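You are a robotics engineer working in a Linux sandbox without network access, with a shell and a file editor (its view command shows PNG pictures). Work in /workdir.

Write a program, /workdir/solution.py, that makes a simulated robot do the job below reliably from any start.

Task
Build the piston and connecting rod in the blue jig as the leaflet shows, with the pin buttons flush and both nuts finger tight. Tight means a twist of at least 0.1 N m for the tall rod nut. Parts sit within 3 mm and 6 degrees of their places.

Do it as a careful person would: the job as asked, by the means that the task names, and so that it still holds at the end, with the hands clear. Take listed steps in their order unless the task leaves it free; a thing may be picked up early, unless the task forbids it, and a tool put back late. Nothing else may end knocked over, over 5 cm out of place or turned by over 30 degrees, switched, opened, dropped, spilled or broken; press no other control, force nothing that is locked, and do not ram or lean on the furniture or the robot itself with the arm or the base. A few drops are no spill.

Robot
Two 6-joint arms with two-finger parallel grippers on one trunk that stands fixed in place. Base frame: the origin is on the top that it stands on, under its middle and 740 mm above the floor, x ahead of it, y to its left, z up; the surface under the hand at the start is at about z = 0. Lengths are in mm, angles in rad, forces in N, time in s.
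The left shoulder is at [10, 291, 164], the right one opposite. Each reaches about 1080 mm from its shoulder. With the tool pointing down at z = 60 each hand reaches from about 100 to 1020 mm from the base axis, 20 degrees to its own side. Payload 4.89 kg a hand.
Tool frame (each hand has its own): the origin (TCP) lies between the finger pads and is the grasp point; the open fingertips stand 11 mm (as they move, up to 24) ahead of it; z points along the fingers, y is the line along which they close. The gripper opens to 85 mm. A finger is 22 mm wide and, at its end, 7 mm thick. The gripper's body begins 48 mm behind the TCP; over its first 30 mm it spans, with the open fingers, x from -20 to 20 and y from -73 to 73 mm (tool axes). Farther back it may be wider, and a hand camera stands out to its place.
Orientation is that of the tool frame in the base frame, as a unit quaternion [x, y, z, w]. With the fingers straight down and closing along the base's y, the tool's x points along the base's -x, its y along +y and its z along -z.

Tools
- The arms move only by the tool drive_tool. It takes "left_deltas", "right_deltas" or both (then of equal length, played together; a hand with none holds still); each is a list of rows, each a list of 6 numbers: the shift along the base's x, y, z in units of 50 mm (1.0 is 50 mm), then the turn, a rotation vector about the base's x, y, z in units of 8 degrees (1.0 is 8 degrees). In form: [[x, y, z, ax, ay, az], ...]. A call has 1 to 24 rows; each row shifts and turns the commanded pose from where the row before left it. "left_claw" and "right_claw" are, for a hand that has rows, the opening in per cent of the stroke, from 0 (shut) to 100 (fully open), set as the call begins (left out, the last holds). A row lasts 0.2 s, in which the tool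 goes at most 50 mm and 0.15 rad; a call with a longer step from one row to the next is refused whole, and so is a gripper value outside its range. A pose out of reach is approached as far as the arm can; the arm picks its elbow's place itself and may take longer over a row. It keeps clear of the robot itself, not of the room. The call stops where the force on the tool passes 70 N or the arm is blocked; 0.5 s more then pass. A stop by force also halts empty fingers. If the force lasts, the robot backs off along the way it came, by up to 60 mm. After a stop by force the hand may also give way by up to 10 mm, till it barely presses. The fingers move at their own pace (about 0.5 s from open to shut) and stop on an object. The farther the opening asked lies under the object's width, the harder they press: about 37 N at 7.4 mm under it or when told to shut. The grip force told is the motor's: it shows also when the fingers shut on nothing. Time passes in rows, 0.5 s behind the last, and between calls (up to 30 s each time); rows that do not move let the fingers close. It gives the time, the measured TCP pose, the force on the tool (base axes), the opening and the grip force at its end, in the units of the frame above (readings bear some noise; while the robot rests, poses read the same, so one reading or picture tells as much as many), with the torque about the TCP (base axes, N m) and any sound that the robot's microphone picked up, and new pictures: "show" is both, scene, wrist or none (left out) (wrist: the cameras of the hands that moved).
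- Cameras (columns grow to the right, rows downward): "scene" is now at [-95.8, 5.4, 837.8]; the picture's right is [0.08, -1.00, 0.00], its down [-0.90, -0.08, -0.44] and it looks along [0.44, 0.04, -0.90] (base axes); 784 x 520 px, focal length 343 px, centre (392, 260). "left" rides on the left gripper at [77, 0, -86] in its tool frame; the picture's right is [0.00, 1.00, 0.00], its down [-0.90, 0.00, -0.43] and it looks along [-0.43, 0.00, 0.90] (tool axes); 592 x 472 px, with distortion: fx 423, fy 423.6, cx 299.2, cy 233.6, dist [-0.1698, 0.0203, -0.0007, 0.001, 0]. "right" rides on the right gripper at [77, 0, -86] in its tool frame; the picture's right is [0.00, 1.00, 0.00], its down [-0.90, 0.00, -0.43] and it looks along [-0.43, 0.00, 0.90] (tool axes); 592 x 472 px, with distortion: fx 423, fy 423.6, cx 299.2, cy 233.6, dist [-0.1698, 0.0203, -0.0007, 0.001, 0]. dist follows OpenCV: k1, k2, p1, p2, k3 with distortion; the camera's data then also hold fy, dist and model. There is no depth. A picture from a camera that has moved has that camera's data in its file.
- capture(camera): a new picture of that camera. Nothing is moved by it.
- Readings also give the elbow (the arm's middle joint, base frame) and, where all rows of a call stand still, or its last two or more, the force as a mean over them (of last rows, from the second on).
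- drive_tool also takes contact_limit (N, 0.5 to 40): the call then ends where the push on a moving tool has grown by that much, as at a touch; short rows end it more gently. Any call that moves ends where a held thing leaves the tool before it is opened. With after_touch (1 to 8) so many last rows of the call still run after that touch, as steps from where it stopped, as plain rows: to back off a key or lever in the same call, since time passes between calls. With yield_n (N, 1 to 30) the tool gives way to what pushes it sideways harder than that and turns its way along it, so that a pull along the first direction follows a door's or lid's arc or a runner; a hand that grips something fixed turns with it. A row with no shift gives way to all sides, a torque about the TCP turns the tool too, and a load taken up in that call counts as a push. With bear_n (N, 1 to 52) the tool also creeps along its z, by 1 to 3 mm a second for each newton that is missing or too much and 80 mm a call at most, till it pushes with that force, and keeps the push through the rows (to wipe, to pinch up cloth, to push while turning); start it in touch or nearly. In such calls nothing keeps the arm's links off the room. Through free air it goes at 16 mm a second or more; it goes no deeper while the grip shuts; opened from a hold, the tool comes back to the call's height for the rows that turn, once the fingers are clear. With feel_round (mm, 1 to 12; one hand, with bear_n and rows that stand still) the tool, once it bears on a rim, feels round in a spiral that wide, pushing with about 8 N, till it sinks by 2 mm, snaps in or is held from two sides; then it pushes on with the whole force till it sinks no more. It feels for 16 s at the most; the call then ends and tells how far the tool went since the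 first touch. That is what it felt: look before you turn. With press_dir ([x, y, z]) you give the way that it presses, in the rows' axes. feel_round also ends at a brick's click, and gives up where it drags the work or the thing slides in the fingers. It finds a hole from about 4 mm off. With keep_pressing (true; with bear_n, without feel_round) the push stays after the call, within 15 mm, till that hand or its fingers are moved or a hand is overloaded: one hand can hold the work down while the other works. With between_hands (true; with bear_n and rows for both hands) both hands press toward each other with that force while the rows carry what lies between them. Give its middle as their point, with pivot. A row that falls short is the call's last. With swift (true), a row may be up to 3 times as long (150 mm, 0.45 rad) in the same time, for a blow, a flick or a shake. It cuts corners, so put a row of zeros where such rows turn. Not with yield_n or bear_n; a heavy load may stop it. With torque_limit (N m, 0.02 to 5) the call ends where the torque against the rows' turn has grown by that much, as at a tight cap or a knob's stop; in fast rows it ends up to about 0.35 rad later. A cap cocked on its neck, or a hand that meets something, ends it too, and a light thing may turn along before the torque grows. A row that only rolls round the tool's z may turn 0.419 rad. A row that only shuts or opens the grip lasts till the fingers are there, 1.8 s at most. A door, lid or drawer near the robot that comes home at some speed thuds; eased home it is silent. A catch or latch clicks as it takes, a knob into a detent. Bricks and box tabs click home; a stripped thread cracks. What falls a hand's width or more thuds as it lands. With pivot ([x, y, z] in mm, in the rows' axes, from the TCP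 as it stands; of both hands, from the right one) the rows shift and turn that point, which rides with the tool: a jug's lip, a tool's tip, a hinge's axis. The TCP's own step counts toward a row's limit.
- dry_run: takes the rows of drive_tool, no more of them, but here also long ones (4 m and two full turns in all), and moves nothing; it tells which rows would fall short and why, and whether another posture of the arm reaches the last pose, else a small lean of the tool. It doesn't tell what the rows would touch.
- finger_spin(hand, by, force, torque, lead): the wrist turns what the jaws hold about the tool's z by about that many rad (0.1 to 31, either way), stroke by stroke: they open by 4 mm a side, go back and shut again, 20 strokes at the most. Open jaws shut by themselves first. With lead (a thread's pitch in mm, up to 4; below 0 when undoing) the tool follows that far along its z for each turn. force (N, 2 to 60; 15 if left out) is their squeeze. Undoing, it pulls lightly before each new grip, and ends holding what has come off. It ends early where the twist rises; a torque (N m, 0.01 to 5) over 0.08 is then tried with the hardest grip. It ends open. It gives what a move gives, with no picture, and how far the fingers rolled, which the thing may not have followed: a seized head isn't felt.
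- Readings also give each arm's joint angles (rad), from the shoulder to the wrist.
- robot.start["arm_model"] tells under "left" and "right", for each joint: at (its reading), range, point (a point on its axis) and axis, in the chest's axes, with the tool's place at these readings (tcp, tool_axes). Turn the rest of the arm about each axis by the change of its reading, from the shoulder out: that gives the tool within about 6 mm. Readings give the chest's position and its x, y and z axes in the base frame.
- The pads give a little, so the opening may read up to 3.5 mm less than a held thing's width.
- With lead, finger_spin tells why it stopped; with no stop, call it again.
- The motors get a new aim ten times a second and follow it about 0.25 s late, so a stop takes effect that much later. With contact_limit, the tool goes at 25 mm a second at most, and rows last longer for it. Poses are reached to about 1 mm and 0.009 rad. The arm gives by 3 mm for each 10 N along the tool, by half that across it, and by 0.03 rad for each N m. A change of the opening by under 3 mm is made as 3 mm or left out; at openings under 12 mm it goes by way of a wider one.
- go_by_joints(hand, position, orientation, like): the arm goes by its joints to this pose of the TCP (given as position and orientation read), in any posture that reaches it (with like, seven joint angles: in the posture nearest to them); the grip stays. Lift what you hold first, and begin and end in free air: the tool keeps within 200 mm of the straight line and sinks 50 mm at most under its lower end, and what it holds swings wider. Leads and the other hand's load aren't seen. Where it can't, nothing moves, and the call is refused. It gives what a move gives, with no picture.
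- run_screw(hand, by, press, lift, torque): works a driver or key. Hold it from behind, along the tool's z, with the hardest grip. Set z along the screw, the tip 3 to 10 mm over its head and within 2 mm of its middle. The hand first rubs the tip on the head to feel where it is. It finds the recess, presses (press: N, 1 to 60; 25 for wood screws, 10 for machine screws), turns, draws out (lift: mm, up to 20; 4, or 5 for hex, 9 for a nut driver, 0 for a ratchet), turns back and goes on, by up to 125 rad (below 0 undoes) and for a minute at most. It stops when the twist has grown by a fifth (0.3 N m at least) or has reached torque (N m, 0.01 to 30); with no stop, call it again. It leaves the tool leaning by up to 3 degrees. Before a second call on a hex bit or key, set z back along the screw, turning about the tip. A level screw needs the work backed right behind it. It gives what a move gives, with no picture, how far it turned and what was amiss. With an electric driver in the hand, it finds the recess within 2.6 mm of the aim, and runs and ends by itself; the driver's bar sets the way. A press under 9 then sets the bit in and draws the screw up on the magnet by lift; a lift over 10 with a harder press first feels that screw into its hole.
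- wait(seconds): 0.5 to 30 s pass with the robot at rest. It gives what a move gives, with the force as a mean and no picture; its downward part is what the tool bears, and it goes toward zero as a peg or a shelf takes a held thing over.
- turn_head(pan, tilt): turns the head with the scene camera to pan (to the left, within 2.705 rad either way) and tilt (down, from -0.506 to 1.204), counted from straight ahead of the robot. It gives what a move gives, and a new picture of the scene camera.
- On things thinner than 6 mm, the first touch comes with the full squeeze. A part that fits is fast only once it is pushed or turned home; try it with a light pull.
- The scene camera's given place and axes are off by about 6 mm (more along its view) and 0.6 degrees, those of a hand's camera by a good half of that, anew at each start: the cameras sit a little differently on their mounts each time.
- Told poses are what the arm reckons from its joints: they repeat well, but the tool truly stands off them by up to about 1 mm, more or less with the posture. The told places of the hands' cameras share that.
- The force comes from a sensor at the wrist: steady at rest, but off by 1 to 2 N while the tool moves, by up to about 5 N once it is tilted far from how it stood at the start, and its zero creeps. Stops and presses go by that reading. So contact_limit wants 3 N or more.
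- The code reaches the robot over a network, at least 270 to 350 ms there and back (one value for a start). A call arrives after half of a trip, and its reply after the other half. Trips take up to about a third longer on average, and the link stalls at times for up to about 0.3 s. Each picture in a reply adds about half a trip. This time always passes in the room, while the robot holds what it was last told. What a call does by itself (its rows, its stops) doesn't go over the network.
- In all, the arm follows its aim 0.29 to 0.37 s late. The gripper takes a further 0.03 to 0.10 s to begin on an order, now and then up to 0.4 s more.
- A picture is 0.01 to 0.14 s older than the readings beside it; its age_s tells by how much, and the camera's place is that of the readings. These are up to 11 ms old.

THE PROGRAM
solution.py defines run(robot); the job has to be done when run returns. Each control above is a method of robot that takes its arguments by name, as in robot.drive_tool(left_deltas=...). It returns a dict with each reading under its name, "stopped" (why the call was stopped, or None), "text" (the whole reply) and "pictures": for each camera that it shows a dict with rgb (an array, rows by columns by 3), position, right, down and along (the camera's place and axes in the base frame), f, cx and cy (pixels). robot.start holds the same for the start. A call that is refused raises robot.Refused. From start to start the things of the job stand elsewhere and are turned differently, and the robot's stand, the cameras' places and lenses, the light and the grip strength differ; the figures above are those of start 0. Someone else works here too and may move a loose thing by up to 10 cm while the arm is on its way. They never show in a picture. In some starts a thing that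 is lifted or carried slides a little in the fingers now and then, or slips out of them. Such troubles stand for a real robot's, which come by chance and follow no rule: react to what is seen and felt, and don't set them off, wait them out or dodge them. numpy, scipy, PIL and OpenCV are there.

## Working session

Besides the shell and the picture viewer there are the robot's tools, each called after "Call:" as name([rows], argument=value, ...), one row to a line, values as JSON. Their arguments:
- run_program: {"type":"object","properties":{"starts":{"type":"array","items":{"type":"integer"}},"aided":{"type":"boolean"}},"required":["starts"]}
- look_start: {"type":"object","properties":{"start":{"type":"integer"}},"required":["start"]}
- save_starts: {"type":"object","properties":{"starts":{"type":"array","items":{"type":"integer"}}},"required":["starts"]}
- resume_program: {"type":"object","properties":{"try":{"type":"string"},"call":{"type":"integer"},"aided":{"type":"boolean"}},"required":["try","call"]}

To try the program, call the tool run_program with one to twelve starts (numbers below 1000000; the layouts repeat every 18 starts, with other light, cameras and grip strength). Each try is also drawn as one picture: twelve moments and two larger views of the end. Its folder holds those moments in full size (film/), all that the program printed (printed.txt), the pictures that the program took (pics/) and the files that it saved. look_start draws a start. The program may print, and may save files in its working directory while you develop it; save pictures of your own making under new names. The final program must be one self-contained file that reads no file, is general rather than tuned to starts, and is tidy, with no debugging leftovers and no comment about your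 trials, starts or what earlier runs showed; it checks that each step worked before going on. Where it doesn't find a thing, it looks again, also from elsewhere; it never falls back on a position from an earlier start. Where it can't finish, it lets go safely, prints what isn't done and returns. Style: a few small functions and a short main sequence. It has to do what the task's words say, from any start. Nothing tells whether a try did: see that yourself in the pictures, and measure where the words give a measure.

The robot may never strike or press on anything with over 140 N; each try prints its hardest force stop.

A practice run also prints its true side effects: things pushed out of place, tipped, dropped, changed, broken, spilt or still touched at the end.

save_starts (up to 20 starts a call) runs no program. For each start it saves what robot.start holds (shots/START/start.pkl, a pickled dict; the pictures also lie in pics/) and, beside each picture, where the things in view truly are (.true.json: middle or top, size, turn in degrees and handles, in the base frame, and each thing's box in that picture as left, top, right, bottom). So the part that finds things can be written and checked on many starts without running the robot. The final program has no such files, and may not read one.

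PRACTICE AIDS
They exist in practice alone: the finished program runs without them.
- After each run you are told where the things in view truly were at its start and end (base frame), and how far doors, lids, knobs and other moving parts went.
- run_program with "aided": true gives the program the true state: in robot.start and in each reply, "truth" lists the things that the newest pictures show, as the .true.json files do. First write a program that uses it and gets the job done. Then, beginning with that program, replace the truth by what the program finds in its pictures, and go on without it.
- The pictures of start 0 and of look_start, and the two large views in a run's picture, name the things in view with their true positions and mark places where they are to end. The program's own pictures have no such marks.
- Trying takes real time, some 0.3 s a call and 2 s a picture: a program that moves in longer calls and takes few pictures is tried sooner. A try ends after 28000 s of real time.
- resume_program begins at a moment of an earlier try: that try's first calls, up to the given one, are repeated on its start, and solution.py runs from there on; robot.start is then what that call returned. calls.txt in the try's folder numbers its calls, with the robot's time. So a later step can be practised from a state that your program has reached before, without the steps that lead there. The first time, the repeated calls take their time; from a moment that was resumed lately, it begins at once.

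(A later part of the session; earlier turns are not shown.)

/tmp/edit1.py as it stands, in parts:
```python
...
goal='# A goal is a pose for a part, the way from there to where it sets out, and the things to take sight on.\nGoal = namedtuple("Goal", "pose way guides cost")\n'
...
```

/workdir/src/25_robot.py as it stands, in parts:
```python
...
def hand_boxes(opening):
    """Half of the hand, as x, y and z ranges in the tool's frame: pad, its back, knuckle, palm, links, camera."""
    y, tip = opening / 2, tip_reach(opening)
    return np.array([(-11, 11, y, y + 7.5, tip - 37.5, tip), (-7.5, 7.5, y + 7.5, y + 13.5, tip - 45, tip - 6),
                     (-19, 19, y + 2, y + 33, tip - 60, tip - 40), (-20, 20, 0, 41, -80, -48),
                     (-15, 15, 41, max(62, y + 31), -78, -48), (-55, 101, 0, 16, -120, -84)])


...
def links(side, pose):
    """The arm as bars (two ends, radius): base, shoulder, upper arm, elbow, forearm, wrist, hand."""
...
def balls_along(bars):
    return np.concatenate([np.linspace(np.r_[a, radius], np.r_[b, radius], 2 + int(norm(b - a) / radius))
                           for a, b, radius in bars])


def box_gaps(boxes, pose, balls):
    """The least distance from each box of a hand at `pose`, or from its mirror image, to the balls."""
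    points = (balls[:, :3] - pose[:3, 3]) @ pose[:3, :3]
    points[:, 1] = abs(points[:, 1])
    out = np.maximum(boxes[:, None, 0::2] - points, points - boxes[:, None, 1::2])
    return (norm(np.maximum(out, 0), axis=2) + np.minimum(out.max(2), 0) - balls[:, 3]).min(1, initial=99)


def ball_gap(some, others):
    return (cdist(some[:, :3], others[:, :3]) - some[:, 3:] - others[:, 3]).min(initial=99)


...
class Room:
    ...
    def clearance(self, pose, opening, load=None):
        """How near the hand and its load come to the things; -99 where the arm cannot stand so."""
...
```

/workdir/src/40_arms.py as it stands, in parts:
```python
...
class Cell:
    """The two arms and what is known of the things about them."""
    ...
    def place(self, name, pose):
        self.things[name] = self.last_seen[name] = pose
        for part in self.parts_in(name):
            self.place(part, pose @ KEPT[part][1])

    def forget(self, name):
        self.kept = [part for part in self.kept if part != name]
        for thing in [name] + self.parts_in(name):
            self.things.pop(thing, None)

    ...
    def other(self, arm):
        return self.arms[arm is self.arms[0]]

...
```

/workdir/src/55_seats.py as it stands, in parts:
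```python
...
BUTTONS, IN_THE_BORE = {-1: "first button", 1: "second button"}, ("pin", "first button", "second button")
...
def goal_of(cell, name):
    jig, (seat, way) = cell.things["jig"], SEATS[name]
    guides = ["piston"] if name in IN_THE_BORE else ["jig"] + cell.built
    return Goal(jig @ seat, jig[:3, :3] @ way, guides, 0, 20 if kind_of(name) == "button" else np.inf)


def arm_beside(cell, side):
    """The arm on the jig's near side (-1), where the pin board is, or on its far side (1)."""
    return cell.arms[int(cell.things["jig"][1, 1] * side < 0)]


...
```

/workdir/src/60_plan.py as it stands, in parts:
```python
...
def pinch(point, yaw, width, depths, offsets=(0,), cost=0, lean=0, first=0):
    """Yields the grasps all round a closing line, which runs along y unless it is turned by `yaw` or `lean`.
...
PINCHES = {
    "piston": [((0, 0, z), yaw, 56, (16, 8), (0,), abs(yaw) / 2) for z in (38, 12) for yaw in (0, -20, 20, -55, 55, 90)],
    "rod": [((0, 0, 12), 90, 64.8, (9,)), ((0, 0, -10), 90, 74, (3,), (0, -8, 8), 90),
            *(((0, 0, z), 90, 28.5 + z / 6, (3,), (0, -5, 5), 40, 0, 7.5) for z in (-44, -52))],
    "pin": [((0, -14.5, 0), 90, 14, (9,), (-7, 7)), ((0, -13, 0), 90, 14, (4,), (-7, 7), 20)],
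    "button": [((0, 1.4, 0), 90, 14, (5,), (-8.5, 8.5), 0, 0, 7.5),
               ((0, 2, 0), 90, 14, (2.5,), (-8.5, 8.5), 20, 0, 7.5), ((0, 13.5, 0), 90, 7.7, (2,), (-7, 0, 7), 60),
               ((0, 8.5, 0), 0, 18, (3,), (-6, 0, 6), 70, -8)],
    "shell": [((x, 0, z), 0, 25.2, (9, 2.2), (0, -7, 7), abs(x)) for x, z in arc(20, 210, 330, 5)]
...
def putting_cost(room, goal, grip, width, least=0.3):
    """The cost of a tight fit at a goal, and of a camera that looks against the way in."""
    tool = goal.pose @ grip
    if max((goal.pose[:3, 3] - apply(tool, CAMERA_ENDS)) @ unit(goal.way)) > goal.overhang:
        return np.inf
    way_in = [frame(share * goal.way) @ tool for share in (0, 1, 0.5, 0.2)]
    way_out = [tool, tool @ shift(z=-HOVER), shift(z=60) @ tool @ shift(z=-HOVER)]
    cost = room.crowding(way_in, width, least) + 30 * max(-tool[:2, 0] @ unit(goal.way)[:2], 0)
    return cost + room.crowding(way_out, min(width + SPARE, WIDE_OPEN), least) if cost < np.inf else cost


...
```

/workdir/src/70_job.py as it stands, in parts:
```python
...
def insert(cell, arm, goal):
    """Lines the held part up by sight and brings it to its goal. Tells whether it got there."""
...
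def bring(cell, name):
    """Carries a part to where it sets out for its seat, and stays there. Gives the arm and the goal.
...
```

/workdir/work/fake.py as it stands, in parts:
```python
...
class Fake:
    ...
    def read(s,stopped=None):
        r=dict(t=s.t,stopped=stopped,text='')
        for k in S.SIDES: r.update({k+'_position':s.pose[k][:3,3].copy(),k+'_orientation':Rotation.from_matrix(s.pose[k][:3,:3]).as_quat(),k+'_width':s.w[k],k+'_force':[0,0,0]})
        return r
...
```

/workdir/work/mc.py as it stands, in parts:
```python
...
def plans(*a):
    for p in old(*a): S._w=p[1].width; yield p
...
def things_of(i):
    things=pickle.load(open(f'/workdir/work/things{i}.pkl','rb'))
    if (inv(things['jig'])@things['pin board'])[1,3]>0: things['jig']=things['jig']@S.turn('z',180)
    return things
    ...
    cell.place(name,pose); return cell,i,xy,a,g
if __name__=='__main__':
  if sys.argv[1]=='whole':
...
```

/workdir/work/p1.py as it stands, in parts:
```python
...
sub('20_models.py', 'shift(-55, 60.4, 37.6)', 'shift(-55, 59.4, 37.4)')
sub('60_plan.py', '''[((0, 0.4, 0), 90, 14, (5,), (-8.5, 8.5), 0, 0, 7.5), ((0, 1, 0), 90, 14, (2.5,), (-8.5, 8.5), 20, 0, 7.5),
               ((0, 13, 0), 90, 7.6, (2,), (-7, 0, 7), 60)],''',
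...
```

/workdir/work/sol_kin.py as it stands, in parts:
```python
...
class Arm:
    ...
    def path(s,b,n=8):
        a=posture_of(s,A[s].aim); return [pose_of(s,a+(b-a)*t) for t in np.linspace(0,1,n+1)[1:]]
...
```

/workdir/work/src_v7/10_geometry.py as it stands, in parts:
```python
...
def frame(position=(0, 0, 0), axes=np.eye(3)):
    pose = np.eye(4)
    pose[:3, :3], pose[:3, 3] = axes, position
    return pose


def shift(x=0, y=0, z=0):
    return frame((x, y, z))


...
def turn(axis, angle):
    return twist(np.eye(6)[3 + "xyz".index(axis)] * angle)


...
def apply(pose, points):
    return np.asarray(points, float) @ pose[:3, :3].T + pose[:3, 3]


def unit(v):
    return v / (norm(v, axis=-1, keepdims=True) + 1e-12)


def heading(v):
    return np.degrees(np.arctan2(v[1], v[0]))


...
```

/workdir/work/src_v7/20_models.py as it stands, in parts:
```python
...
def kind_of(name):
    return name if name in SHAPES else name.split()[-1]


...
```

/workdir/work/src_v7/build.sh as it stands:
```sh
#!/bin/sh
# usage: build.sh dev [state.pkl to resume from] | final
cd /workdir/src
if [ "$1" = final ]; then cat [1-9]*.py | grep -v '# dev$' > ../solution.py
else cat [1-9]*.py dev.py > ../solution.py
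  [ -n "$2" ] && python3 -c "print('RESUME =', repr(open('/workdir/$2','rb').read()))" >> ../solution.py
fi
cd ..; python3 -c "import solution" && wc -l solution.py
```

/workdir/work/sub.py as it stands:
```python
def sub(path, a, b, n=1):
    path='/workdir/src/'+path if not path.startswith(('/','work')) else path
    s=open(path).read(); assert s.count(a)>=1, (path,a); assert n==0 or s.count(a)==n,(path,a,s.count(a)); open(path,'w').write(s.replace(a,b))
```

```bash
cd /workdir && cat src/50_find.py src/dev.py; sed -n 1,60p work/fake.py
```

```text
# ---------------------------------------------------------------- getting to know the bench

INNER_STOPS, OUTER_STOPS = (np.array([(390, y, 0), (110, y, 0), (110, -y, 0), (390, -y, 0)], float) for y in (110, 330))
CERTAIN, SURE, LIKELY = 0.55, 0.4, 0.22


def around(place, span):
    return np.clip(place[:2] + np.array([[-span], [span]]), *BENCH)


def tour(cell, stops, arms=None):
    return [view for stop in stops for view in look_at(cell, stop, 430, arms=arms)]


def searches(cell, name):
    """Where to look for a thing next, and which part of the bench to search then: near its last place, then all."""
    if name in cell.last_seen:
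        place = np.r_[np.clip(cell.last_seen[name][:2, 3], *BENCH), 0]
        yield [place], around(place, 140)
        yield [place + step for step in ((90, 90, 0), (-90, 90, 0), (-90, -90, 0), (90, -90, 0))], around(place, 260)
    yield np.r_[OUTER_STOPS[:2], INNER_STOPS, OUTER_STOPS[2:]], BENCH
    yield [np.array([x, y, 0.0]) for x, y in ((560, -330), (250, -220), (-120, -150), (-120, 150), (250, 220), (560, 330))], BENCH


def look_closely(cell, name, pose, views, haunts):
    """Locates a thing anew about a pose, in close views, which it adds to the others."""
    shape = cell.shape(name)
    place, distance = apply(pose, middle(shape)), 200 + np.ptp(shape.triangles, axis=(0, 1)).max()
    close = [view for yaw in (-60, 60) for view in look_at(cell, place, distance, yaw, 20)]
    views += close
    haunts = [haunt for haunt in haunts if apart(haunt, pose)[0] < 25]
    pose, quality = locate(name, shape, close, cell.solid(), around(place, 20), haunts)
    note("closely", name, pose, quality)  # dev
    if name in FIXTURES:
        return pose, quality
    doubt = 0
    if quality < CERTAIN and len(close) > 1:
        other, merit = tumbled(shape, apply(pose, middle(shape)) if quality > LIKELY else place, close, cell.solid())
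        note("tumbled", other, merit)  # dev
        pose, doubt = (other, 0.08) if merit > quality + 0.12 else (pose, 0)
    right_colour = kind_of(name) != "button" or any(shows_brass(view, pose) for view in close)
    note("evidence", evidence(shape, pose, close, cell.solid()), right_colour)  # dev
    return pose, right_colour * evidence(shape, pose, close, cell.solid()) - doubt


def find(cell, name, views, haunts=()):
    """Finds a thing in the views or in new ones, which it adds to them. Unless it is certain, it looks closely."""
    shape = cell.shape(name)
    for stops, corners in chain([((), BENCH)] if views else [], searches(cell, name)):
        views += tour(cell, stops)
        refuted = []
        for _ in range(3):
            pose, quality = locate(name, shape, views, cell.solid(), corners, haunts, refuted)
            note("locate", name, pose, quality)  # dev
            if quality < LIKELY:
                break
            if quality < CERTAIN or len(stops):
                refuted.append(apply(pose, middle(shape)))
                pose, quality = look_closely(cell, name, pose, views, haunts)
            if quality > SURE:
                return cell.place(name, pose)
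    raise Unfinished(f"the {name} was not found")


def set_up(cell, arm, views):
    """Finds how an arm's camera sits and how the arm errs, so that it sees the jig at its place on z = 0."""
    jig, new = cell.things["jig"], []
    for yaw, slant in ((-80, 30), (0, 10), (80, 30), (-150 * SIDES[arm.side], 20)):
        new += look_at(cell, jig[:3, 3] + (0, 0, 60), 360, yaw, slant, [arm])
    mount, seen = calibrate(new, jig) if len(new) > 1 else (None, None)
    if mount is None or abs(seen[2, 3]) > 3 or fit(SHAPES["jig"], seen, new, [0.01] * 6, reaches=(2,))[1] < SURE:
        raise Setback(f"the {arm.side} camera does not agree with the jig")
    if views:
        cell.place("jig", shift(z=-seen[2, 3]) @ seen)
    arm.mount, arm.bias = mount, frame(cell.things["jig"][:3, 3] - seen[:3, 3])
    arm.aim = arm.bias @ arm.aim
    note("set up", arm.side, seen, arm.bias[:3, 3])  # dev
    for view in views + new:
        view.pose, view.field = arm.bias @ view.told @ mount, None
    return views + new


def find_jig(cell, arm):
    """Finds the jig roughly, with one arm. Gives the views."""
    views = []
    for stops in (INNER_STOPS, INNER_STOPS * (1, 0, 1) + (60, 0, 0)):
        views += tour(cell, stops * (1, SIDES[arm.side], 1), [arm])
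        pose, quality = locate("jig", SHAPES["jig"], views, cell.solid(["leaflet"]))
        note("jig", pose, quality)  # dev
        if quality > LIKELY:
            cell.place("jig", pose)
            return views
    raise Unfinished("the jig was not found")


def leave_wall(cell):
    """Draws back a hand that stands beyond the leaflet, where the wall is."""
    limit = cell.things["leaflet"][0, 3] - 30
    for arm in cell.arms:
        high = raised(arm.aim, 350)
        if 0 < limit < high[0, 3]:
            arm.move([high, shift(limit - high[0, 3]) @ high])


def survey(cell):
    """Finds all things. The arm that is turned farther inward begins, as the rack may stand by a shoulder."""
    first, second = sorted(cell.arms, key=lambda arm: posture_of(arm.side, arm.aim)[0])
    for arm in cell.arms:
        arm.aim, arm.bias, arm.mount = inv(arm.bias) @ arm.aim, np.eye(4), np.eye(4)
    cell.things.clear()
    cell.place("leaflet", locate_leaflet(View(cell.robot.start["pictures"]["scene"])))
    leave_wall(cell)
    park(cell, second)
    views = set_up(cell, first, find_jig(cell, first))
    second.busy = True
    find(cell, "rack", views)
    second.busy = False
    views += set_up(cell, second, [])
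    views += tour(cell, OUTER_STOPS * (1, SIDES[second.side], 1))
    cell.place("leaflet", fit_resting(SHAPES["leaflet"], cell.things["leaflet"], views, Shape(), False, 20)[0])
    for name in ("bearing board", "pin board", "piston", "cap", "first nut", "second nut"):
        find(cell, name, views)
    jig = cell.things["jig"]
    if (inv(jig) @ cell.things["pin board"])[1, 3] > 0:
        cell.place("jig", jig @ turn("z", 180))
    return True


import resource, pickle, os, sys, gc, ctypes, time, traceback
LOG = []
STATE = dict(t=0, calls=0, pics=0, cell=None, cap=2000)
def bore(r):
    cell = STATE["cell"]
    if cell is None or "rod" not in cell.built or "jig" not in cell.things:
        return ""
    J = inv(cell.things["jig"])
    near = [(t, apply(J, t["centre"])) for t in r.get("truth") or [] if t["name"] in ("new piston", "gudgeon pin", "pin button") and "centre" in t]
    return "BORE " + " ".join("%s %.1f" % (t["name"].split()[-1][:3], p[1]) for t, p in near if abs(p[1]) < 60 and abs(p[0]) < 30)
def fmt(a):
    if isinstance(a, np.ndarray) and a.shape == (4, 4):
        return "[%.1f %.1f %.1f | %.1f %.1f %.1f]" % tuple(step_between(np.eye(4), a))
    if isinstance(a, (np.ndarray, list, tuple)) and len(a) and not isinstance(a[0], str):
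        return "(" + " ".join("%.2f" % x if abs(x) < 1 else "%.1f" % x for x in np.ravel(a)) + ")"
    if isinstance(a, (float, np.floating)):
        return "%.2f" % a
    return str(a)[:300]
def note(*args):
    with open("log.txt", "a") as f:
        f.write("%6.1f " % STATE["t"] + " ".join(fmt(a) for a in args) + "\n")
def watch(arm, poses, limits):
    r = arm.reading; STATE["t"] = r["t"]
    with open("moves.txt", "a") as f:
        f.write("%6.1f %s n%d %s miss %s F %s w %.1f %s %s %s\n" % (r["t"], arm.side, len(poses), fmt(arm.pose), fmt(step_between(poses[-1], arm.pose)), fmt(r[arm.side + "_force"]), arm.width, limits or "", (r["stopped"] or "")[:60], bore(r)))
    if r["t"] > STATE["cap"]:
        note("TIME CAP"); raise RuntimeError("time cap")
    if r["stopped"] and not limits:
        note("STOP", arm.side, arm.pose, r["stopped"])
    extra = [k for k in r if "sound" in k or "heard" in k or "micro" in k]
    if extra:
        note("SOUND", [str(r[k]) for k in extra])
TRUE_NAME = dict(piston="new piston", rod="connecting rod", pin="gudgeon pin", button="pin button", shell="bearing shell", gauge="crankpin gauge", cap="rod cap", nut="tall rod nut")
DISTURB = dict(size=0.0, done=set())
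def disturbed(cell, end, way, goal):
    name = [a.holds for a in cell.arms if a.holds][0]
    seed = int(abs(cell.robot.start["left_position"][0] * 10))
    if not goal.guides or name in DISTURB["done"] or not DISTURB["size"] or seed % 3:
        return end
    DISTURB["done"].add(name)
    v = np.random.default_rng(seed + len(DISTURB["done"])).normal(size=3)
    v = unit(v - way * (v @ way)) * DISTURB["size"]
    note("disturbed", v)
    return frame(v) @ end
DROP = dict(names=["lower shell", "gauge", "upper shell", "cap", "first nut", "second nut"], count=1, todo=None)
def dropped(arm, route):
    rng = np.random.default_rng(int(abs(arm.robot.start["left_position"][0] * 10 + arm.robot.start["right_position"][1] * 1000)) + STATE["pics"] * (DROP["todo"] is not None))
    if DROP["todo"] is None:
        DROP["todo"] = list(rng.permutation(DROP["names"])[:DROP["count"]])
    if arm.holds in DROP["todo"] and len(route) > 4:
        DROP["todo"].remove(arm.holds)
        arm.move(route[1:2 + int(rng.uniform(0, 0.8) * (len(route) - 3))])
        arm.set_jaws(arm.width + 12); arm.set_jaws(0)
        note("DROPPED", arm.holds, arm.pose)
        raise Setback("dropped on purpose")
def keep(view, arm, cell, reply):
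    STATE["pics"] += 1
    truth, extra = reply.get("truth") or [], []
    if arm.holds:
        at = apply(view.tool @ inv(arm.grip), middle(shape_of(arm.holds)))
        same = [t for t in truth if t["name"] == TRUE_NAME[kind_of(arm.holds)] and "centre" in t]
        if same:
            t = min(same, key=lambda t: norm(t["centre"] - at))
            extra = ["TRUE-belief", t["centre"] - at, "tilt", t["tilt"], "yaw", t["yaw"]]
    elif "pin" in cell.built and 38 < arm.width < 42:
        J = inv(cell.things["jig"])
        extra = ["%s %.0f t%d" % (t["name"][-6:], apply(J, t["centre"])[1], t["tilt"]) for t in truth if t["name"] in ("new piston", "gudgeon pin", "pin button") and "centre" in t]
    if not arm.holds:
        extra += ["%s(%.0f %.0f %.0f t%d)" % (n[:1] + n.split()[-1], *t["centre"], t["tilt"]) for n in SEATS if n not in cell.things and n in cell.last_seen for t in truth
                  if t["name"] == TRUE_NAME[kind_of(n)] and "centre" in t and not any(kind_of(m) == kind_of(n) and norm(apply(p, middle(shape_of(m))) - t["centre"]) < 6 for m, p in cell.things.items() if m in SEATS)]
    note("pic", STATE["pics"], arm.side, *extra)
    os.makedirs("views", exist_ok=True)
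    meta = {k: v for k, v in view.__dict__.items() if k not in ("image", "field", "blind")}
    pickle.dump(dict(meta=meta, truth=truth, things=dict(cell.things), holds=arm.holds, grip=arm.grip, side=arm.side, kept=list(cell.kept), built=list(cell.built),
                     poses={a.side: a.pose for a in cell.arms}), open("views/%03d.pkl" % STATE["pics"], "wb"))
def checkpoint(cell, steps):
    STATE["cell"] = cell
    gc.collect(); ctypes.CDLL("libc.so.6").malloc_trim(0)
    state = dict(left=len(steps), t=STATE["t"], things=cell.things, last_seen=cell.last_seen, kept=cell.kept, built=cell.built,
                 arms=[{k: v for k, v in arm.__dict__.items() if k not in ("robot", "reading")} for arm in cell.arms])
    pickle.dump(state, open("state%02d.pkl" % len(steps), "wb"))
RESUME = None
def resumed(cell, steps):
    if RESUME is None:
        return steps
    state = pickle.loads(RESUME)
    cell.things, cell.last_seen, cell.kept, cell.built = state["things"], state["last_seen"], state["kept"], state["built"]
    reading = cell.robot.wait(seconds=0.5)
    for arm, saved in zip(cell.arms, state["arms"]):
        arm.__dict__.update(saved); arm.reading = reading
    return steps[-state["left"]:]
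"""kinematic dry run of the planner: fake.py layouts..."""
import sys,pickle,time,os,numpy as np
sys.path.insert(0,'/workdir'); import solution as S
from numpy.linalg import inv
from scipy.spatial.transform import Rotation
class Fake:
    class Refused(Exception): pass
    def __init__(s):
        s.pose={k:S.pose_of(k,(-30,330,600,0,0,0)) for k in S.SIDES}; s.w={k:85 for k in S.SIDES}; s.t=0; s.start=s.read(); s.next_width=0
    def read(s,stopped=None):
        r=dict(t=s.t,stopped=stopped,text='')
        for k in S.SIDES: r.update({k+'_position':s.pose[k][:3,3].copy(),k+'_orientation':Rotation.from_matrix(s.pose[k][:3,:3]).as_quat(),k+'_width':s.w[k],k+'_force':[0,0,0]})
        return r
    def drive_tool(s,**a):
        for k in S.SIDES:
            rows=a.get(k+'_deltas',[]); assert len(rows)<=24
            for row in rows:
                st=np.array(row)*S.ROW_UNITS
                assert np.linalg.norm(st[:3])<=50.01 and (np.linalg.norm(st[3:])<8.6 or np.linalg.norm(st[3:5])<0.5 and abs(st[5])<24),st
                s.pose[k]=S.stepped(s.pose[k],st); s.t+=0.2
            if k+'_claw' in a: s.w[k]=a[k+'_claw']*.85 or s.next_width
        s.t+=1; return s.read()
    def dry_run(s,**a): return {'every row is in reach':1}
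    def finger_spin(s,**a): return s.read('rose to the torque')
LOG=[]
S.note=lambda *a: LOG.append(a); S.watch=S.checkpoint=S.dropped=lambda *a:None
S.draw_out=lambda cell,arm,board: arm.move([S.frame(18*cell.things[board][:3,:3]@S.OUT)@arm.aim])
for i in map(int,sys.argv[1:]):
    robot=Fake(); things=pickle.load(open(f'/workdir/work/things{i}.pkl','rb')); LOG.clear()
    if (inv(things['jig'])@things['pin board'])[1,3]>0: things['jig']=things['jig']@S.turn('z',180)
    def survey(cell):
        for n,p in things.items(): cell.place(n,p)
        return True
    S.survey=survey
    class V: tool=np.eye(4)
    S.Cell.look=lambda s,arm: V
    def confirm(cell,name,view): robot.next_width=[l for l in LOG if l[0]=='take'][-1][-2].width if 0 else S._w
    S.confirm=confirm
    old=getattr(S,'_plans',None) or S.plans; S._plans=old
    def plans(*a):
        for p in old(*a): S._w=p[1].width; yield p
    S.plans=plans
    S.grip_seen=lambda cell,arm,view: arm.grip
    S.sighted=lambda *a: np.eye(4)
    S.inspect=lambda cell,arm,name,goal: cell.place(name,goal.pose)
    S.shows_brass=lambda *a: True
    h=[0]
    def nut_height(*a): h[0]+=1; return 7.5*(h[0]%2)
    S.nut_height=nut_height
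    S.find=lambda cell,name,*a: cell.place(name,cell.last_seen[name])
    t=time.process_time(); S.run(robot)
    out=[]
    for l in LOG:
        if l[0]=='take':
            kind=S.kind_of(l[1]); out.append('%s:%s c%d t%s'%(l[1].replace('first ','1').replace('second ','2')[:6],l[2][0],l[5],'/'.join('%.0f'%x for x in l[6])))
        if l[0] in('SETBACK','UNFINISHED'): out.append(str(l[1]))
    print(i,'cpu %.0f sim %.0f'%(time.process_time()-t,robot.t),' '.join(out),flush=True)
```

```bash
cd /workdir && cat > work/t_btn.py <<'EOF'
import sys; sys.argv=['x','none']+sys.argv[1:]
args=sys.argv[2:]
src=open('/workdir/work/mc.py').read(); exec(src[:src.index("if __name__")])
i=int(args[0])
cell=S.Cell(Fake())
for n,p in things_of(i).items(): cell.place(n,p)
for n in ('piston','rod','pin'):
    cell.forget(n); cell.place(n,S.goal_of(cell,n).pose@S.shift(y={'pin':21}.get(n,0))); cell.built.append(n)
print('jig',cell.things['jig'][:3,3].round(), S.heading(cell.things['jig'][:,0]))
for side,name in S.BUTTONS.items():
    arm=S.arm_beside(cell,side); goal=S.goal_of(cell,name)
    room,cleared=cell.room(arm),cell.room(arm,without=[name])
    print(name,arm.side,cell.things[name][:3,3].round())
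    for p in (1.4,1.0,0.6):
      for d in (5,3.5):
        for g in S.pinch((0,p,0),90,14,(d,),(-8.5,8.5)):
            if g.opening!=28: continue
            for add in (0,7.5):
                pose=S.frame((0,p,0))@S.turn('x',add)@S.frame((0,-p,0))@g.pose
                z=pose[:3,2]; lean=np.degrees(np.arctan2(z[1],-z[2]))
                if not 5<lean<40 or pose[1,3]>-2 or pose[1,0]>0: continue
                tool=goal.pose@pose
                over=max((goal.pose[:3,3]-S.apply(tool,S.CAMERA_ENDS))@S.unit(goal.way))
                t=cell.things[name]@pose
                print('  p',p,'d',d,'lean %.1f'%lean,'overhang %.0f'%over,'seat %.1f %.1f'%(cleared.clearance(tool,14),cleared.clearance(tool,22)),'post %.1f %.1f'%(room.clearance(t,28),cleared.clearance(t,14)))
EOF
export OMP_NUM_THREADS=1 OPENBLAS_NUM_THREADS=1; time python work/t_btn.py 5
```

```text
jig [173. -20.   0.] 179.97266498773774
first button left [244. 339.  36.]
  p 1.4 d 5 lean 7.5 overhang 34 seat 0.9 2.2 post -99.0 -99.0
  p 1.4 d 5 lean 37.5 overhang -11 seat -3.7 -3.7 post -99.0 -99.0
  p 1.4 d 5 lean 30.0 overhang -10 seat -0.1 0.9 post -99.0 -99.0
  p 1.4 d 5 lean 37.5 overhang -25 seat -99.0 -99.0 post -99.0 -99.0
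  p 1.4 d 5 lean 15.0 overhang 20 seat 0.4 1.7 post -99.0 -99.0
  p 1.4 d 5 lean 22.5 overhang 5 seat -0.1 1.2 post -99.0 -99.0
  p 1.4 d 3.5 lean 7.5 overhang 34 seat 1.1 2.4 post -99.0 -99.0
  p 1.4 d 3.5 lean 37.5 overhang -12 seat -3.7 -3.7 post -99.0 -99.0
  p 1.4 d 3.5 lean 30.0 overhang -11 seat 0.3 1.6 post -99.0 -99.0
  p 1.4 d 3.5 lean 37.5 overhang -26 seat -99.0 -99.0 post -99.0 -99.0
  p 1.4 d 3.5 lean 15.0 overhang 19 seat 0.8 2.1 post -99.0 -99.0
  p 1.4 d 3.5 lean 22.5 overhang 4 seat 0.4 1.8 post -99.0 -99.0
  p 1.0 d 5 lean 7.5 overhang 34 seat 1.3 2.5 post -99.0 -99.0
  p 1.0 d 5 lean 37.5 overhang -12 seat -3.7 -3.7 post -99.0 -99.0
  p 1.0 d 5 lean 30.0 overhang -10 seat 0.2 1.2 post -99.0 -99.0
  p 1.0 d 5 lean 37.5 overhang -25 seat -99.0 -99.0 post -99.0 -99.0
  p 1.0 d 5 lean 15.0 overhang 19 seat 0.8 2.1 post -99.0 -99.0
  p 1.0 d 5 lean 22.5 overhang 4 seat 0.3 1.6 post -99.0 -99.0
  p 1.0 d 3.5 lean 7.5 overhang 33 seat 1.5 2.7 post -99.0 -99.0
  p 1.0 d 3.5 lean 30.0 overhang 4 seat -3.7 -3.7 post -99.0 -99.0
  p 1.0 d 3.5 lean 37.5 overhang -13 seat -3.7 -3.7 post -99.0 -99.0
  p 1.0 d 3.5 lean 30.0 overhang -11 seat 0.6 1.9 post -99.0 -99.0
  p 1.0 d 3.5 lean 37.5 overhang -26 seat -99.0 -99.0 post -99.0 -99.0
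  p 1.0 d 3.5 lean 15.0 overhang 19 seat 1.2 2.4 post -99.0 -99.0
  p 1.0 d 3.5 lean 22.5 overhang 4 seat 0.8 2.2 post -99.0 -99.0
  p 0.6 d 5 lean 7.5 overhang 33 seat 1.7 2.9 post -99.0 -99.0
  p 0.6 d 5 lean 37.5 overhang -12 seat -3.7 -3.7 post -99.0 -99.0
  p 0.6 d 5 lean 30.0 overhang -11 seat 0.3 1.6 post -99.0 -99.0
  p 0.6 d 5 lean 37.5 overhang -26 seat -99.0 -99.0 post -99.0 -99.0
  p 0.6 d 5 lean 15.0 overhang 19 seat 1.2 2.4 post -99.0 -99.0
  p 0.6 d 5 lean 22.5 overhang 4 seat 0.7 2.0 post -99.0 -99.0
  p 0.6 d 3.5 lean 7.5 overhang 33 seat 1.9 3.1 post -99.0 -99.0
  p 0.6 d 3.5 lean 30.0 overhang 3 seat -3.7 -3.7 post -99.0 -99.0
  p 0.6 d 3.5 lean 37.5 overhang -13 seat -3.7 -3.7 post -99.0 -99.0
  p 0.6 d 3.5 lean 30.0 overhang -12 seat 1.0 1.9 post -99.0 -99.0
  p 0.6 d 3.5 lean 37.5 overhang -26 seat -99.0 -99.0 post -99.0 -99.0
  p 0.6 d 3.5 lean 15.0 overhang 18 seat 1.5 2.8 post -99.0 -99.0
  p 0.6 d 3.5 lean 22.5 overhang 3 seat 1.2 2.5 post -99.0 -99.0
second button right [ 179. -226.   38.]
  p 1.4 d 5 lean 7.5 overhang 34 seat 0.9 2.2 post -99.0 -99.0
  p 1.4 d 5 lean 37.5 overhang -11 seat -99.0 -99.0 post -99.0 -99.0
  p 1.4 d 5 lean 30.0 overhang -10 seat -99.0 -99.0 post -99.0 -99.0
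  p 1.4 d 5 lean 37.5 overhang -25 seat -99.0 -99.0 post -99.0 -99.0
  p 1.4 d 5 lean 15.0 overhang 20 seat 0.4 1.7 post -99.0 -99.0
  p 1.4 d 5 lean 22.5 overhang 5 seat 0.2 1.2 post -99.0 -99.0
  p 1.4 d 3.5 lean 7.5 overhang 34 seat 1.1 2.3 post -99.0 -99.0
  p 1.4 d 3.5 lean 37.5 overhang -12 seat -99.0 -99.0 post -99.0 -99.0
  p 1.4 d 3.5 lean 30.0 overhang -11 seat -99.0 -99.0 post -99.0 -99.0
  p 1.4 d 3.5 lean 37.5 overhang -26 seat -99.0 -99.0 post -99.0 -99.0
  p 1.4 d 3.5 lean 15.0 overhang 19 seat 0.7 2.1 post -99.0 -99.0
  p 1.4 d 3.5 lean 22.5 overhang 4 seat 0.6 1.8 post -99.0 -99.0
  p 1.0 d 5 lean 7.5 overhang 34 seat 1.3 2.6 post -99.0 -99.0
  p 1.0 d 5 lean 37.5 overhang -12 seat -99.0 -99.0 post -99.0 -99.0
  p 1.0 d 5 lean 30.0 overhang -10 seat -99.0 -99.0 post -99.0 -99.0
  p 1.0 d 5 lean 37.5 overhang -25 seat -99.0 -99.0 post -99.0 -99.0
  p 1.0 d 5 lean 15.0 overhang 19 seat 0.8 2.1 post -99.0 -99.0
  p 1.0 d 5 lean 22.5 overhang 4 seat 0.4 1.6 post -99.0 -99.0
  p 1.0 d 3.5 lean 7.5 overhang 33 seat 1.5 2.7 post -99.0 -99.0
  p 1.0 d 3.5 lean 30.0 overhang 4 seat -3.7 -3.7 post -99.0 -99.0
  p 1.0 d 3.5 lean 37.5 overhang -13 seat -99.0 -99.0 post -99.0 -99.0
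  p 1.0 d 3.5 lean 30.0 overhang -11 seat -99.0 -99.0 post -99.0 -99.0
  p 1.0 d 3.5 lean 37.5 overhang -26 seat -99.0 -99.0 post -99.0 -99.0
  p 1.0 d 3.5 lean 15.0 overhang 19 seat 1.1 2.4 post -99.0 -99.0
  p 1.0 d 3.5 lean 22.5 overhang 4 seat 0.9 2.2 post -99.0 -99.0
  p 0.6 d 5 lean 7.5 overhang 33 seat 1.7 3.0 post -99.0 -99.0
  p 0.6 d 5 lean 37.5 overhang -12 seat -99.0 -99.0 post -99.0 -99.0
  p 0.6 d 5 lean 30.0 overhang -11 seat -99.0 -99.0 post -99.0 -99.0
  p 0.6 d 5 lean 37.5 overhang -26 seat -99.0 -99.0 post -99.0 -99.0
  p 0.6 d 5 lean 15.0 overhang 19 seat 1.2 2.5 post -99.0 -99.0
  p 0.6 d 5 lean 22.5 overhang 4 seat 0.7 2.0 post -99.0 -99.0
  p 0.6 d 3.5 lean 7.5 overhang 33 seat 1.9 3.1 post -99.0 -99.0
  p 0.6 d 3.5 lean 30.0 overhang 3 seat -3.7 -3.7 post -99.0 -99.0
  p 0.6 d 3.5 lean 37.5 overhang -13 seat -99.0 -99.0 post -99.0 -99.0
  p 0.6 d 3.5 lean 30.0 overhang -12 seat -99.0 -99.0 post -99.0 -99.0
  p 0.6 d 3.5 lean 37.5 overhang -26 seat -99.0 -99.0 post -99.0 -99.0
  p 0.6 d 3.5 lean 15.0 overhang 18 seat 1.5 2.8 post -99.0 -99.0
  p 0.6 d 3.5 lean 22.5 overhang 3 seat 1.3 2.5 post -99.0 -99.0
real	0m1.373s
user	0m1.274s
sys	0m0.091s
```

```bash
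cd /workdir && cat > work/t_btn2.py <<'EOF'
import sys; args=sys.argv[1:]; sys.argv=['x','none']
src=open('/workdir/work/mc.py').read(); exec(src[:src.index("if __name__")])
from itertools import islice
S.PINCHES['button'][:2]=[((0,0.8,0),90,14,(4,),(-8.5,8.5),0,0,f) for f in (0,7.5)]
lim=float(args[0])
for i in range(18):
    cell=S.Cell(Fake())
    for n,p in things_of(i).items(): cell.place(n,p)
    for n in ('piston','rod','pin'):
        cell.forget(n); cell.place(n,S.goal_of(cell,n).pose@S.shift(y={'pin':21}.get(n,0))); cell.built.append(n)
    out=[]
    for side,name in S.BUTTONS.items():
        arm=S.arm_beside(cell,side); goal=S.goal_of(cell,name)._replace(overhang=lim)
        t=time.process_time()
        ps=list(islice(S.plans(cell,name,[goal],[arm]),2)); s='%s %s '%(name[:1],arm.side[0])
        for a,g,go in ps:
            tool=go.pose@g.pose; loc=inv(goal.pose)@tool
            s+='[lean %.0f roll %.0f cam%s over %.0f c%d]'%(np.degrees(np.arcsin(loc[1,2])),np.degrees(np.arctan2(loc[0,2],-loc[2,2])),'IN' if loc[1,0]>0 else 'out',max((goal.pose[:3,3]-S.apply(tool,S.CAMERA_ENDS))@S.unit(goal.way)),g.cost)
        out.append(s+' %.0fs'%(time.process_time()-t))
    print(i,cell.things['jig'][:2,3].round(),' | '.join(out),flush=True)
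EOF
export OMP_NUM_THREADS=1 OPENBLAS_NUM_THREADS=1; (timeout 280 python work/t_btn2.py 20 > work/o1.txt &  timeout 280 python work/t_btn2.py 999 > work/o2.txt; wait); cat work/o1.txt; echo; cat work/o2.txt
```

```text
0 [272. -21.] f l [lean 15 roll 0 camout over 19 c8][lean 22 roll 0 camout over 4 c8] 7s | s r [lean 15 roll 0 camout over 19 c8][lean 15 roll 0 camout over 19 c8] 10s
1 [176. -29.] f r  1s | s l [lean 15 roll 0 camout over 19 c8][lean 15 roll 0 camout over 19 c8] 7s
2 [178.  69.] f r [lean 15 roll 0 camout over 19 c8][lean 22 roll 0 camout over 4 c8] 4s | s l [lean 15 roll 0 camout over 19 c8][lean 15 roll 0 camout over 19 c8] 5s
3 [273. -71.] f l [lean 15 roll 0 camout over 19 c8] 5s | s r [lean 15 roll 0 camout over 19 c8] 6s
4 [272. -69.] f l [lean 15 roll 0 camout over 19 c8][lean 15 roll 0 camout over 19 c8] 5s | s r [lean 15 roll 0 camout over 19 c8][lean 15 roll 0 camout over 19 c8] 6s
5 [173. -20.] f l [lean 15 roll 0 camout over 19 c8] 4s | s r [lean 15 roll 0 camout over 19 c8] 5s
6 [272. -19.] f l  3s | s r [lean 15 roll 0 camout over 19 c8] 6s
7 [271. -19.] f l [lean 15 roll 0 camout over 19 c8] 3s | s r [lean 15 roll 0 camout over 19 c8][lean 15 roll 0 camout over 19 c8] 9s
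8 [221.  30.] f l [lean 15 roll 0 camout over 19 c8][lean 15 roll 0 camout over 19 c8] 5s | s r [lean 15 roll 0 camout over 19 c8] 10s
9 [223. -21.] f l [lean 15 roll 0 camout over 19 c8][lean 22 roll 0 camout over 4 c8] 5s | s r [lean 15 roll 0 camout over 19 c8] 6s
10 [272. -19.] f l [lean 15 roll 0 camout over 19 c8] 5s | s r [lean 15 roll 0 camout over 19 c8][lean 15 roll 0 camout over 19 c8] 9s
11 [222. -69.] f l [lean 15 roll 0 camout over 19 c8] 4s | s r [lean 15 roll 0 camout over 19 c8][lean 15 roll 0 camout over 19 c8] 6s
12 [223. -69.] f l [lean 15 roll 0 camout over 19 c8][lean 22 roll 0 camout over 4 c8] 5s | s r [lean 15 roll 0 camout over 19 c8] 5s
13 [272.  81.] f l [lean 15 roll 0 camout over 19 c8][lean 15 roll 0 camout over 19 c8] 5s | s r [lean 15 roll 0 camout over 19 c8][lean 15 roll 0 camout over 19 c8] 11s
14 [271.  29.] f l [lean 15 roll 0 camout over 19 c8][lean 22 roll 0 camout over 4 c8] 7s | s r [lean 15 roll 0 camout over 19 c8][lean 22 roll 0 camout over 4 c8] 5s
15 [275. -22.] f l [lean 15 roll 0 camout over 19 c8][lean 22 roll 0 camout over 4 c8] 5s | s r [lean 15 roll 0 camout over 19 c8] 5s
16 [270. -20.] f l [lean 15 roll 0 camout over 19 c8][lean 22 roll 0 camout over 4 c8] 4s | s r [lean 15 roll 0 camout over 19 c8][lean 15 roll 0 camout over 19 c8] 8s
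17 [273. -20.] f l [lean 15 roll 0 camout over 19 c8][lean 22 roll 0 camout over 4 c8] 6s | s r [lean 15 roll 0 camout over 19 c8][lean 22 roll 0 camout over 4 c8] 7s

0 [272. -21.] f l [lean -0 roll 0 camout over 47 c8][lean -0 roll 30 camout over 47 c8] 2s | s r [lean -0 roll 0 camout over 47 c8][lean -0 roll -30 camout over 47 c8] 2s
1 [176. -29.] f r  1s | s l [lean -0 roll 0 camout over 47 c8][lean -0 roll 30 camout over 47 c8] 2s
2 [178.  69.] f r [lean -0 roll 0 camout over 47 c8][lean -0 roll -30 camout over 47 c8] 2s | s l [lean -0 roll 0 camout over 47 c8][lean -0 roll -30 camout over 47 c8] 1s
3 [273. -71.] f l [lean -0 roll 0 camout over 47 c8][lean -0 roll 30 camout over 47 c8] 2s | s r [lean -0 roll 0 camout over 47 c8][lean -0 roll -30 camout over 47 c8] 1s
4 [272. -69.] f l [lean -0 roll 0 camout over 47 c8][lean -0 roll 30 camout over 47 c8] 1s | s r [lean -0 roll 0 camout over 47 c8][lean -0 roll -30 camout over 47 c8] 2s
5 [173. -20.] f l [lean -0 roll -0 camout over 47 c8][lean -0 roll 30 camout over 47 c8] 1s | s r [lean -0 roll 0 camout over 47 c8][lean -0 roll -30 camout over 47 c8] 3s
6 [272. -19.] f l [lean -0 roll -0 camout over 47 c8][lean -0 roll 30 camout over 47 c8] 2s | s r [lean -0 roll 0 camout over 47 c8][lean -0 roll -30 camout over 47 c8] 1s
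7 [271. -19.] f l [lean -0 roll -0 camout over 47 c8][lean -0 roll 30 camout over 47 c8] 2s | s r [lean -0 roll 0 camout over 47 c8][lean -0 roll -30 camout over 47 c8] 2s
8 [221.  30.] f l [lean -0 roll 0 camout over 47 c8][lean -0 roll 30 camout over 47 c8] 2s | s r [lean -0 roll 0 camout over 47 c8][lean -0 roll -30 camout over 47 c8] 2s
9 [223. -21.] f l [lean -0 roll 0 camout over 47 c8][lean -0 roll 30 camout over 47 c8] 1s | s r [lean -0 roll 0 camout over 47 c8][lean -0 roll -30 camout over 47 c8] 1s
10 [272. -19.] f l [lean -0 roll 0 camout over 47 c8][lean -0 roll 30 camout over 47 c8] 1s | s r [lean -0 roll 0 camout over 47 c8][lean -0 roll -30 camout over 47 c8] 2s
11 [222. -69.] f l [lean -0 roll 0 camout over 47 c8][lean -0 roll 30 camout over 47 c8] 2s | s r [lean -0 roll 0 camout over 47 c8][lean -0 roll -30 camout over 47 c8] 2s
12 [223. -69.] f l [lean -0 roll 0 camout over 47 c8][lean -0 roll 30 camout over 47 c8] 1s | s r [lean -0 roll 0 camout over 47 c8][lean -0 roll -30 camout over 47 c8] 3s
13 [272.  81.] f l [lean -0 roll 0 camout over 47 c8][lean -0 roll 30 camout over 47 c8] 2s | s r [lean -0 roll 0 camout over 47 c8][lean -0 roll -30 camout over 47 c8] 2s
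14 [271.  29.] f l [lean -0 roll 0 camout over 47 c8][lean -0 roll 30 camout over 47 c8] 2s | s r [lean -0 roll 0 camout over 47 c8][lean -0 roll -30 camout over 47 c8] 1s
15 [275. -22.] f l [lean -0 roll 0 camout over 47 c8][lean -0 roll 30 camout over 47 c8] 1s | s r [lean -0 roll 0 camout over 47 c8][lean -0 roll -30 camout over 47 c8] 1s
16 [270. -20.] f l [lean -0 roll 0 camout over 47 c8][lean -0 roll 30 camout over 47 c8] 1s | s r [lean -0 roll 0 camout over 47 c8][lean -0 roll -30 camout over 47 c8] 2s
17 [273. -20.] f l [lean -0 roll 0 camout over 47 c8][lean -0 roll 30 camout over 47 c8] 2s | s r [lean -0 roll 0 camout over 47 c8][lean -0 roll -30 camout over 47 c8] 2s
```

```bash
cd /workdir && cat > /tmp/e.py <<'EOF'
import sys; sys.path.insert(0,'/workdir/work')
from sub import sub
sub('60_plan.py','''    "button": [((0, 1.4, 0), 90, 14, (5,), (-8.5, 8.5), 0, 0, 7.5),
               ((0, 2, 0), 90, 14, (2.5,), (-8.5, 8.5), 20, 0, 7.5), ((0, 13.5, 0), 90, 7.7, (2,), (-7, 0, 7), 60),
               ((0, 8.5, 0), 0, 18, (3,), (-6, 0, 6), 70, -8)],''','''    "button": [*(((0, 0.9, 0), 90, 14, (4,), (-8.5, 8.5), 0, 0, first) for first in (0, 7.5)),
               ((0, 1.5, 0), 90, 14, (2,), (-8.5, 8.5), 25), ((0, 13.5, 0), 90, 7.7, (2,), (-7, 0, 7), 60),
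               ((0, 8.5, 0), 0, 18, (3,), (-6, 0, 6), 70, -8)],''')
sub('60_plan.py','''@ unit(goal.way)) > goal.overhang:''','''@ unit(goal.way)) + 10 * least > goal.overhang:''')
sub('55_seats.py','''20 if kind_of(name) == "button"''','''24 if kind_of(name) == "button"''')
EOF
python /tmp/e.py && src/build.sh dev && cat > work/t_btn3.py <<'EOF'
import sys; args=sys.argv[1:]; sys.argv=['x','none']
src=open('/workdir/work/mc.py').read(); exec(src[:src.index("if __name__")])
from itertools import islice
i=int(args[0])
cell=S.Cell(Fake())
for n,p in things_of(i).items(): cell.place(n,p)
for n in ('piston','rod','pin'):
    cell.forget(n); cell.place(n,S.goal_of(cell,n).pose@S.shift(y={'pin':21}.get(n,0))); cell.built.append(n)
arm,goal=S.bring(cell,'first button')
J=inv(cell.things['jig'])
print('waits',arm.side,(J@arm.pose)[:3].round(2))
o=cell.other(arm); name='second button'
g2=S.goal_of(cell,name)
ps=list(islice(S.plans(cell,name,[g2],[o]),5)); print(len(ps))
arm.busy=False; ps=list(islice(S.plans(cell,name,[g2],[o]),5)); arm.busy=True
room=cell.room(o,without=[name])
for a,g,go in ps:
    tool=go.pose@g.pose
    print((J@tool)[:3].round(2)); 
    for pose in (tool,S.frame(go.way)@tool,tool@S.shift(z=-40),S.shift(z=60)@tool@S.shift(z=-40)):
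        bars=S.links(o.side,pose)
        print(room.clearance(pose,14), S.box_gaps(S.hand_boxes(14),pose,room.bounds).round(), S.ball_gap(S.balls_along(bars[2:8])[3:],room.bounds))
EOF
export OMP_NUM_THREADS=1 OPENBLAS_NUM_THREADS=1; timeout 250 python work/t_btn3.py 0
```

```text
2132 solution.py
waits left [[ -0.    -1.     0.     0.  ]
 [ -0.97   0.     0.26 -71.11]
 [ -0.26  -0.    -0.97  81.28]]
4
[[ 0.    1.   -0.    0.  ]
 [ 0.97 -0.   -0.26 45.11]
 [-0.26  0.   -0.97 81.28]]
1.1472657732930098 [76. 81. 80. 92. 99. 58.] 79.04864341411488
22.406972515582833 [99. 99. 99. 99. 99. 84.] 99.0
15.51531686456454 [87. 93. 94. 93. 99. 73.] 95.81599563539132
26.10570133828556 [86. 90. 86. 99. 99. 99.] 99.0
[[ 0.    1.   -0.    0.  ]
 [ 0.97 -0.   -0.26 45.11]
 [-0.26 -0.   -0.97 81.28]]
1.1472657732930123 [76. 81. 80. 92. 99. 58.] 79.04864341411488
22.406972515582833 [99. 99. 99. 99. 99. 84.] 99.0
15.515316864564536 [87. 93. 94. 93. 99. 73.] 95.81599563539132
26.10570133828556 [86. 90. 86. 99. 99. 99.] 99.0
[[-0.    1.   -0.    0.  ]
 [ 0.92 -0.   -0.38 47.29]
 [-0.38 -0.   -0.92 79.37]]
0.7282717314037601 [75. 81. 85. 99. 99. 73.] 95.31431946853837
22.32664998366107 [99. 99. 99. 99. 99. 99.] 99.0
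17.937231842740694 [91. 98. 99. 99. 99. 92.] 99.0
29.21406946149931 [91. 96. 96. 99. 99. 99.] 99.0
[[-0.    1.   -0.   -0.  ]
 [ 0.87 -0.   -0.5  49.6 ]
 [-0.5  -0.   -0.87 78.92]]
0.8217855593076946 [75. 81. 90. 99. 99. 88.] 99.0
22.473205796229983 [99. 99. 99. 99. 99. 99.] 99.0
21.787878282577413 [96. 99. 99. 99. 99. 99.] 99.0
32.945955000948096 [95. 99. 99. 99. 99. 99.] 99.0
```

```bash
cd /workdir && export OMP_NUM_THREADS=1 OPENBLAS_NUM_THREADS=1; (timeout 560 python work/mc.py whole 0 1 2 3 4 5 6 7 8 > work/o1.txt 2>&1 &  timeout 560 python work/mc.py whole 9 10 11 12 13 14 15 16 17 > work/o2.txt 2>&1; wait); cat work/o1.txt work/o2.txt
```

```text
0 cpu 48 sim 642 rod:l c0 t0/0 1but:l c8 t35/15 2but:r c8 t19/15 cap:r c25 t15/15 1nut:r c17 t15/15 2nut:r c17 t0/0
1 cpu 137 sim 750 rod:r c0 t0/0 1but:l c8 t32/31 1but:r c8 t1/15 2but:l c8 t19/15 cap:l c0 t0/0 1nut:l c17 t0/0 2nut:r c193 t18/18 2nut:l c140 t23/53 2nut:l c17 t0/0
2 cpu 43 sim 664 rod:r c0 t0/0 1but:r c8 t35/15 2but:l c8 t19/15 cap:l c18 t15/15 1nut:l c17 t0/0 2nut:l c7 t0/0
3 cpu 73 sim 683 rod:r c0 t0/0 1but:l c8 t32/9 1but:l c8 t1/15 2but:r c8 t35/15 cap:r c0 t0/0 1nut:r c17 t29/30 2nut:r c17 t0/0
4 cpu 46 sim 659 rod:r c0 t0/0 1but:l c8 t19/15 2but:r c8 t19/15 cap:r c12 t15/15 1nut:r c17 t0/0 2nut:r c17 t15/15
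5 cpu 90 sim 730 rod:r c0 t0/0 1but:l c8 t32/9 1but:l c8 t1/15 2but:r c8 t35/15 cap:r c20 t0/0 cap:l c24 t45/30 cap:l c0 t0/0 1nut:l c17 t15/15 2nut:r c17 t0/0
6 cpu 65 sim 669 rod:r c0 t0/0 1but:l c8 t11/31 1but:l c8 t1/15 2but:r c8 t35/15 cap:l c18 t0/0 1nut:r c7 t0/0 2nut:r c17 t0/0
9 cpu 42 sim 628 rod:r c0 t0/0 1but:l c8 t35/15 2but:r c8 t35/15 cap:r c0 t1/0 1nut:r c17 t0/0 2nut:l c17 t0/0
10 cpu 44 sim 612 rod:l c0 t0/0 1but:l c8 t35/15 2but:r c8 t19/15 cap:r c18 t0/0 1nut:r c17 t0/0 2nut:r c10 t15/15
11 cpu 44 sim 667 rod:r c0 t0/0 1but:l c8 t35/15 2but:r c8 t19/15 cap:r c18 t8/0 1nut:r c7 t0/0 2nut:l c17 t15/15
12 cpu 115 sim 674 rod:l c0 t0/0 1but:l c8 t35/15 2but:r c8 t35/15 cap:r c18 t0/0 1nut:r c17 t0/0 2nut:r c57 t23/1 2nut:r c140 t23/53 2nut:r c17 t0/0
13 cpu 61 sim 635 rod:l c0 t0/0 1but:l c8 t19/15 2but:r c8 t19/15 cap:r c18 t0/0 1nut:l c17 t0/0 2nut:l c7 t0/0
14 cpu 81 sim 691 rod:l c0 t0/0 1but:l c8 t35/15 2but:r c8 t35/15 cap:r c20 t15/21 cap:r c24 t45/30 cap:l c0 t0/0 1nut:r c17 t0/0 2nut:r c17 t15/15
```

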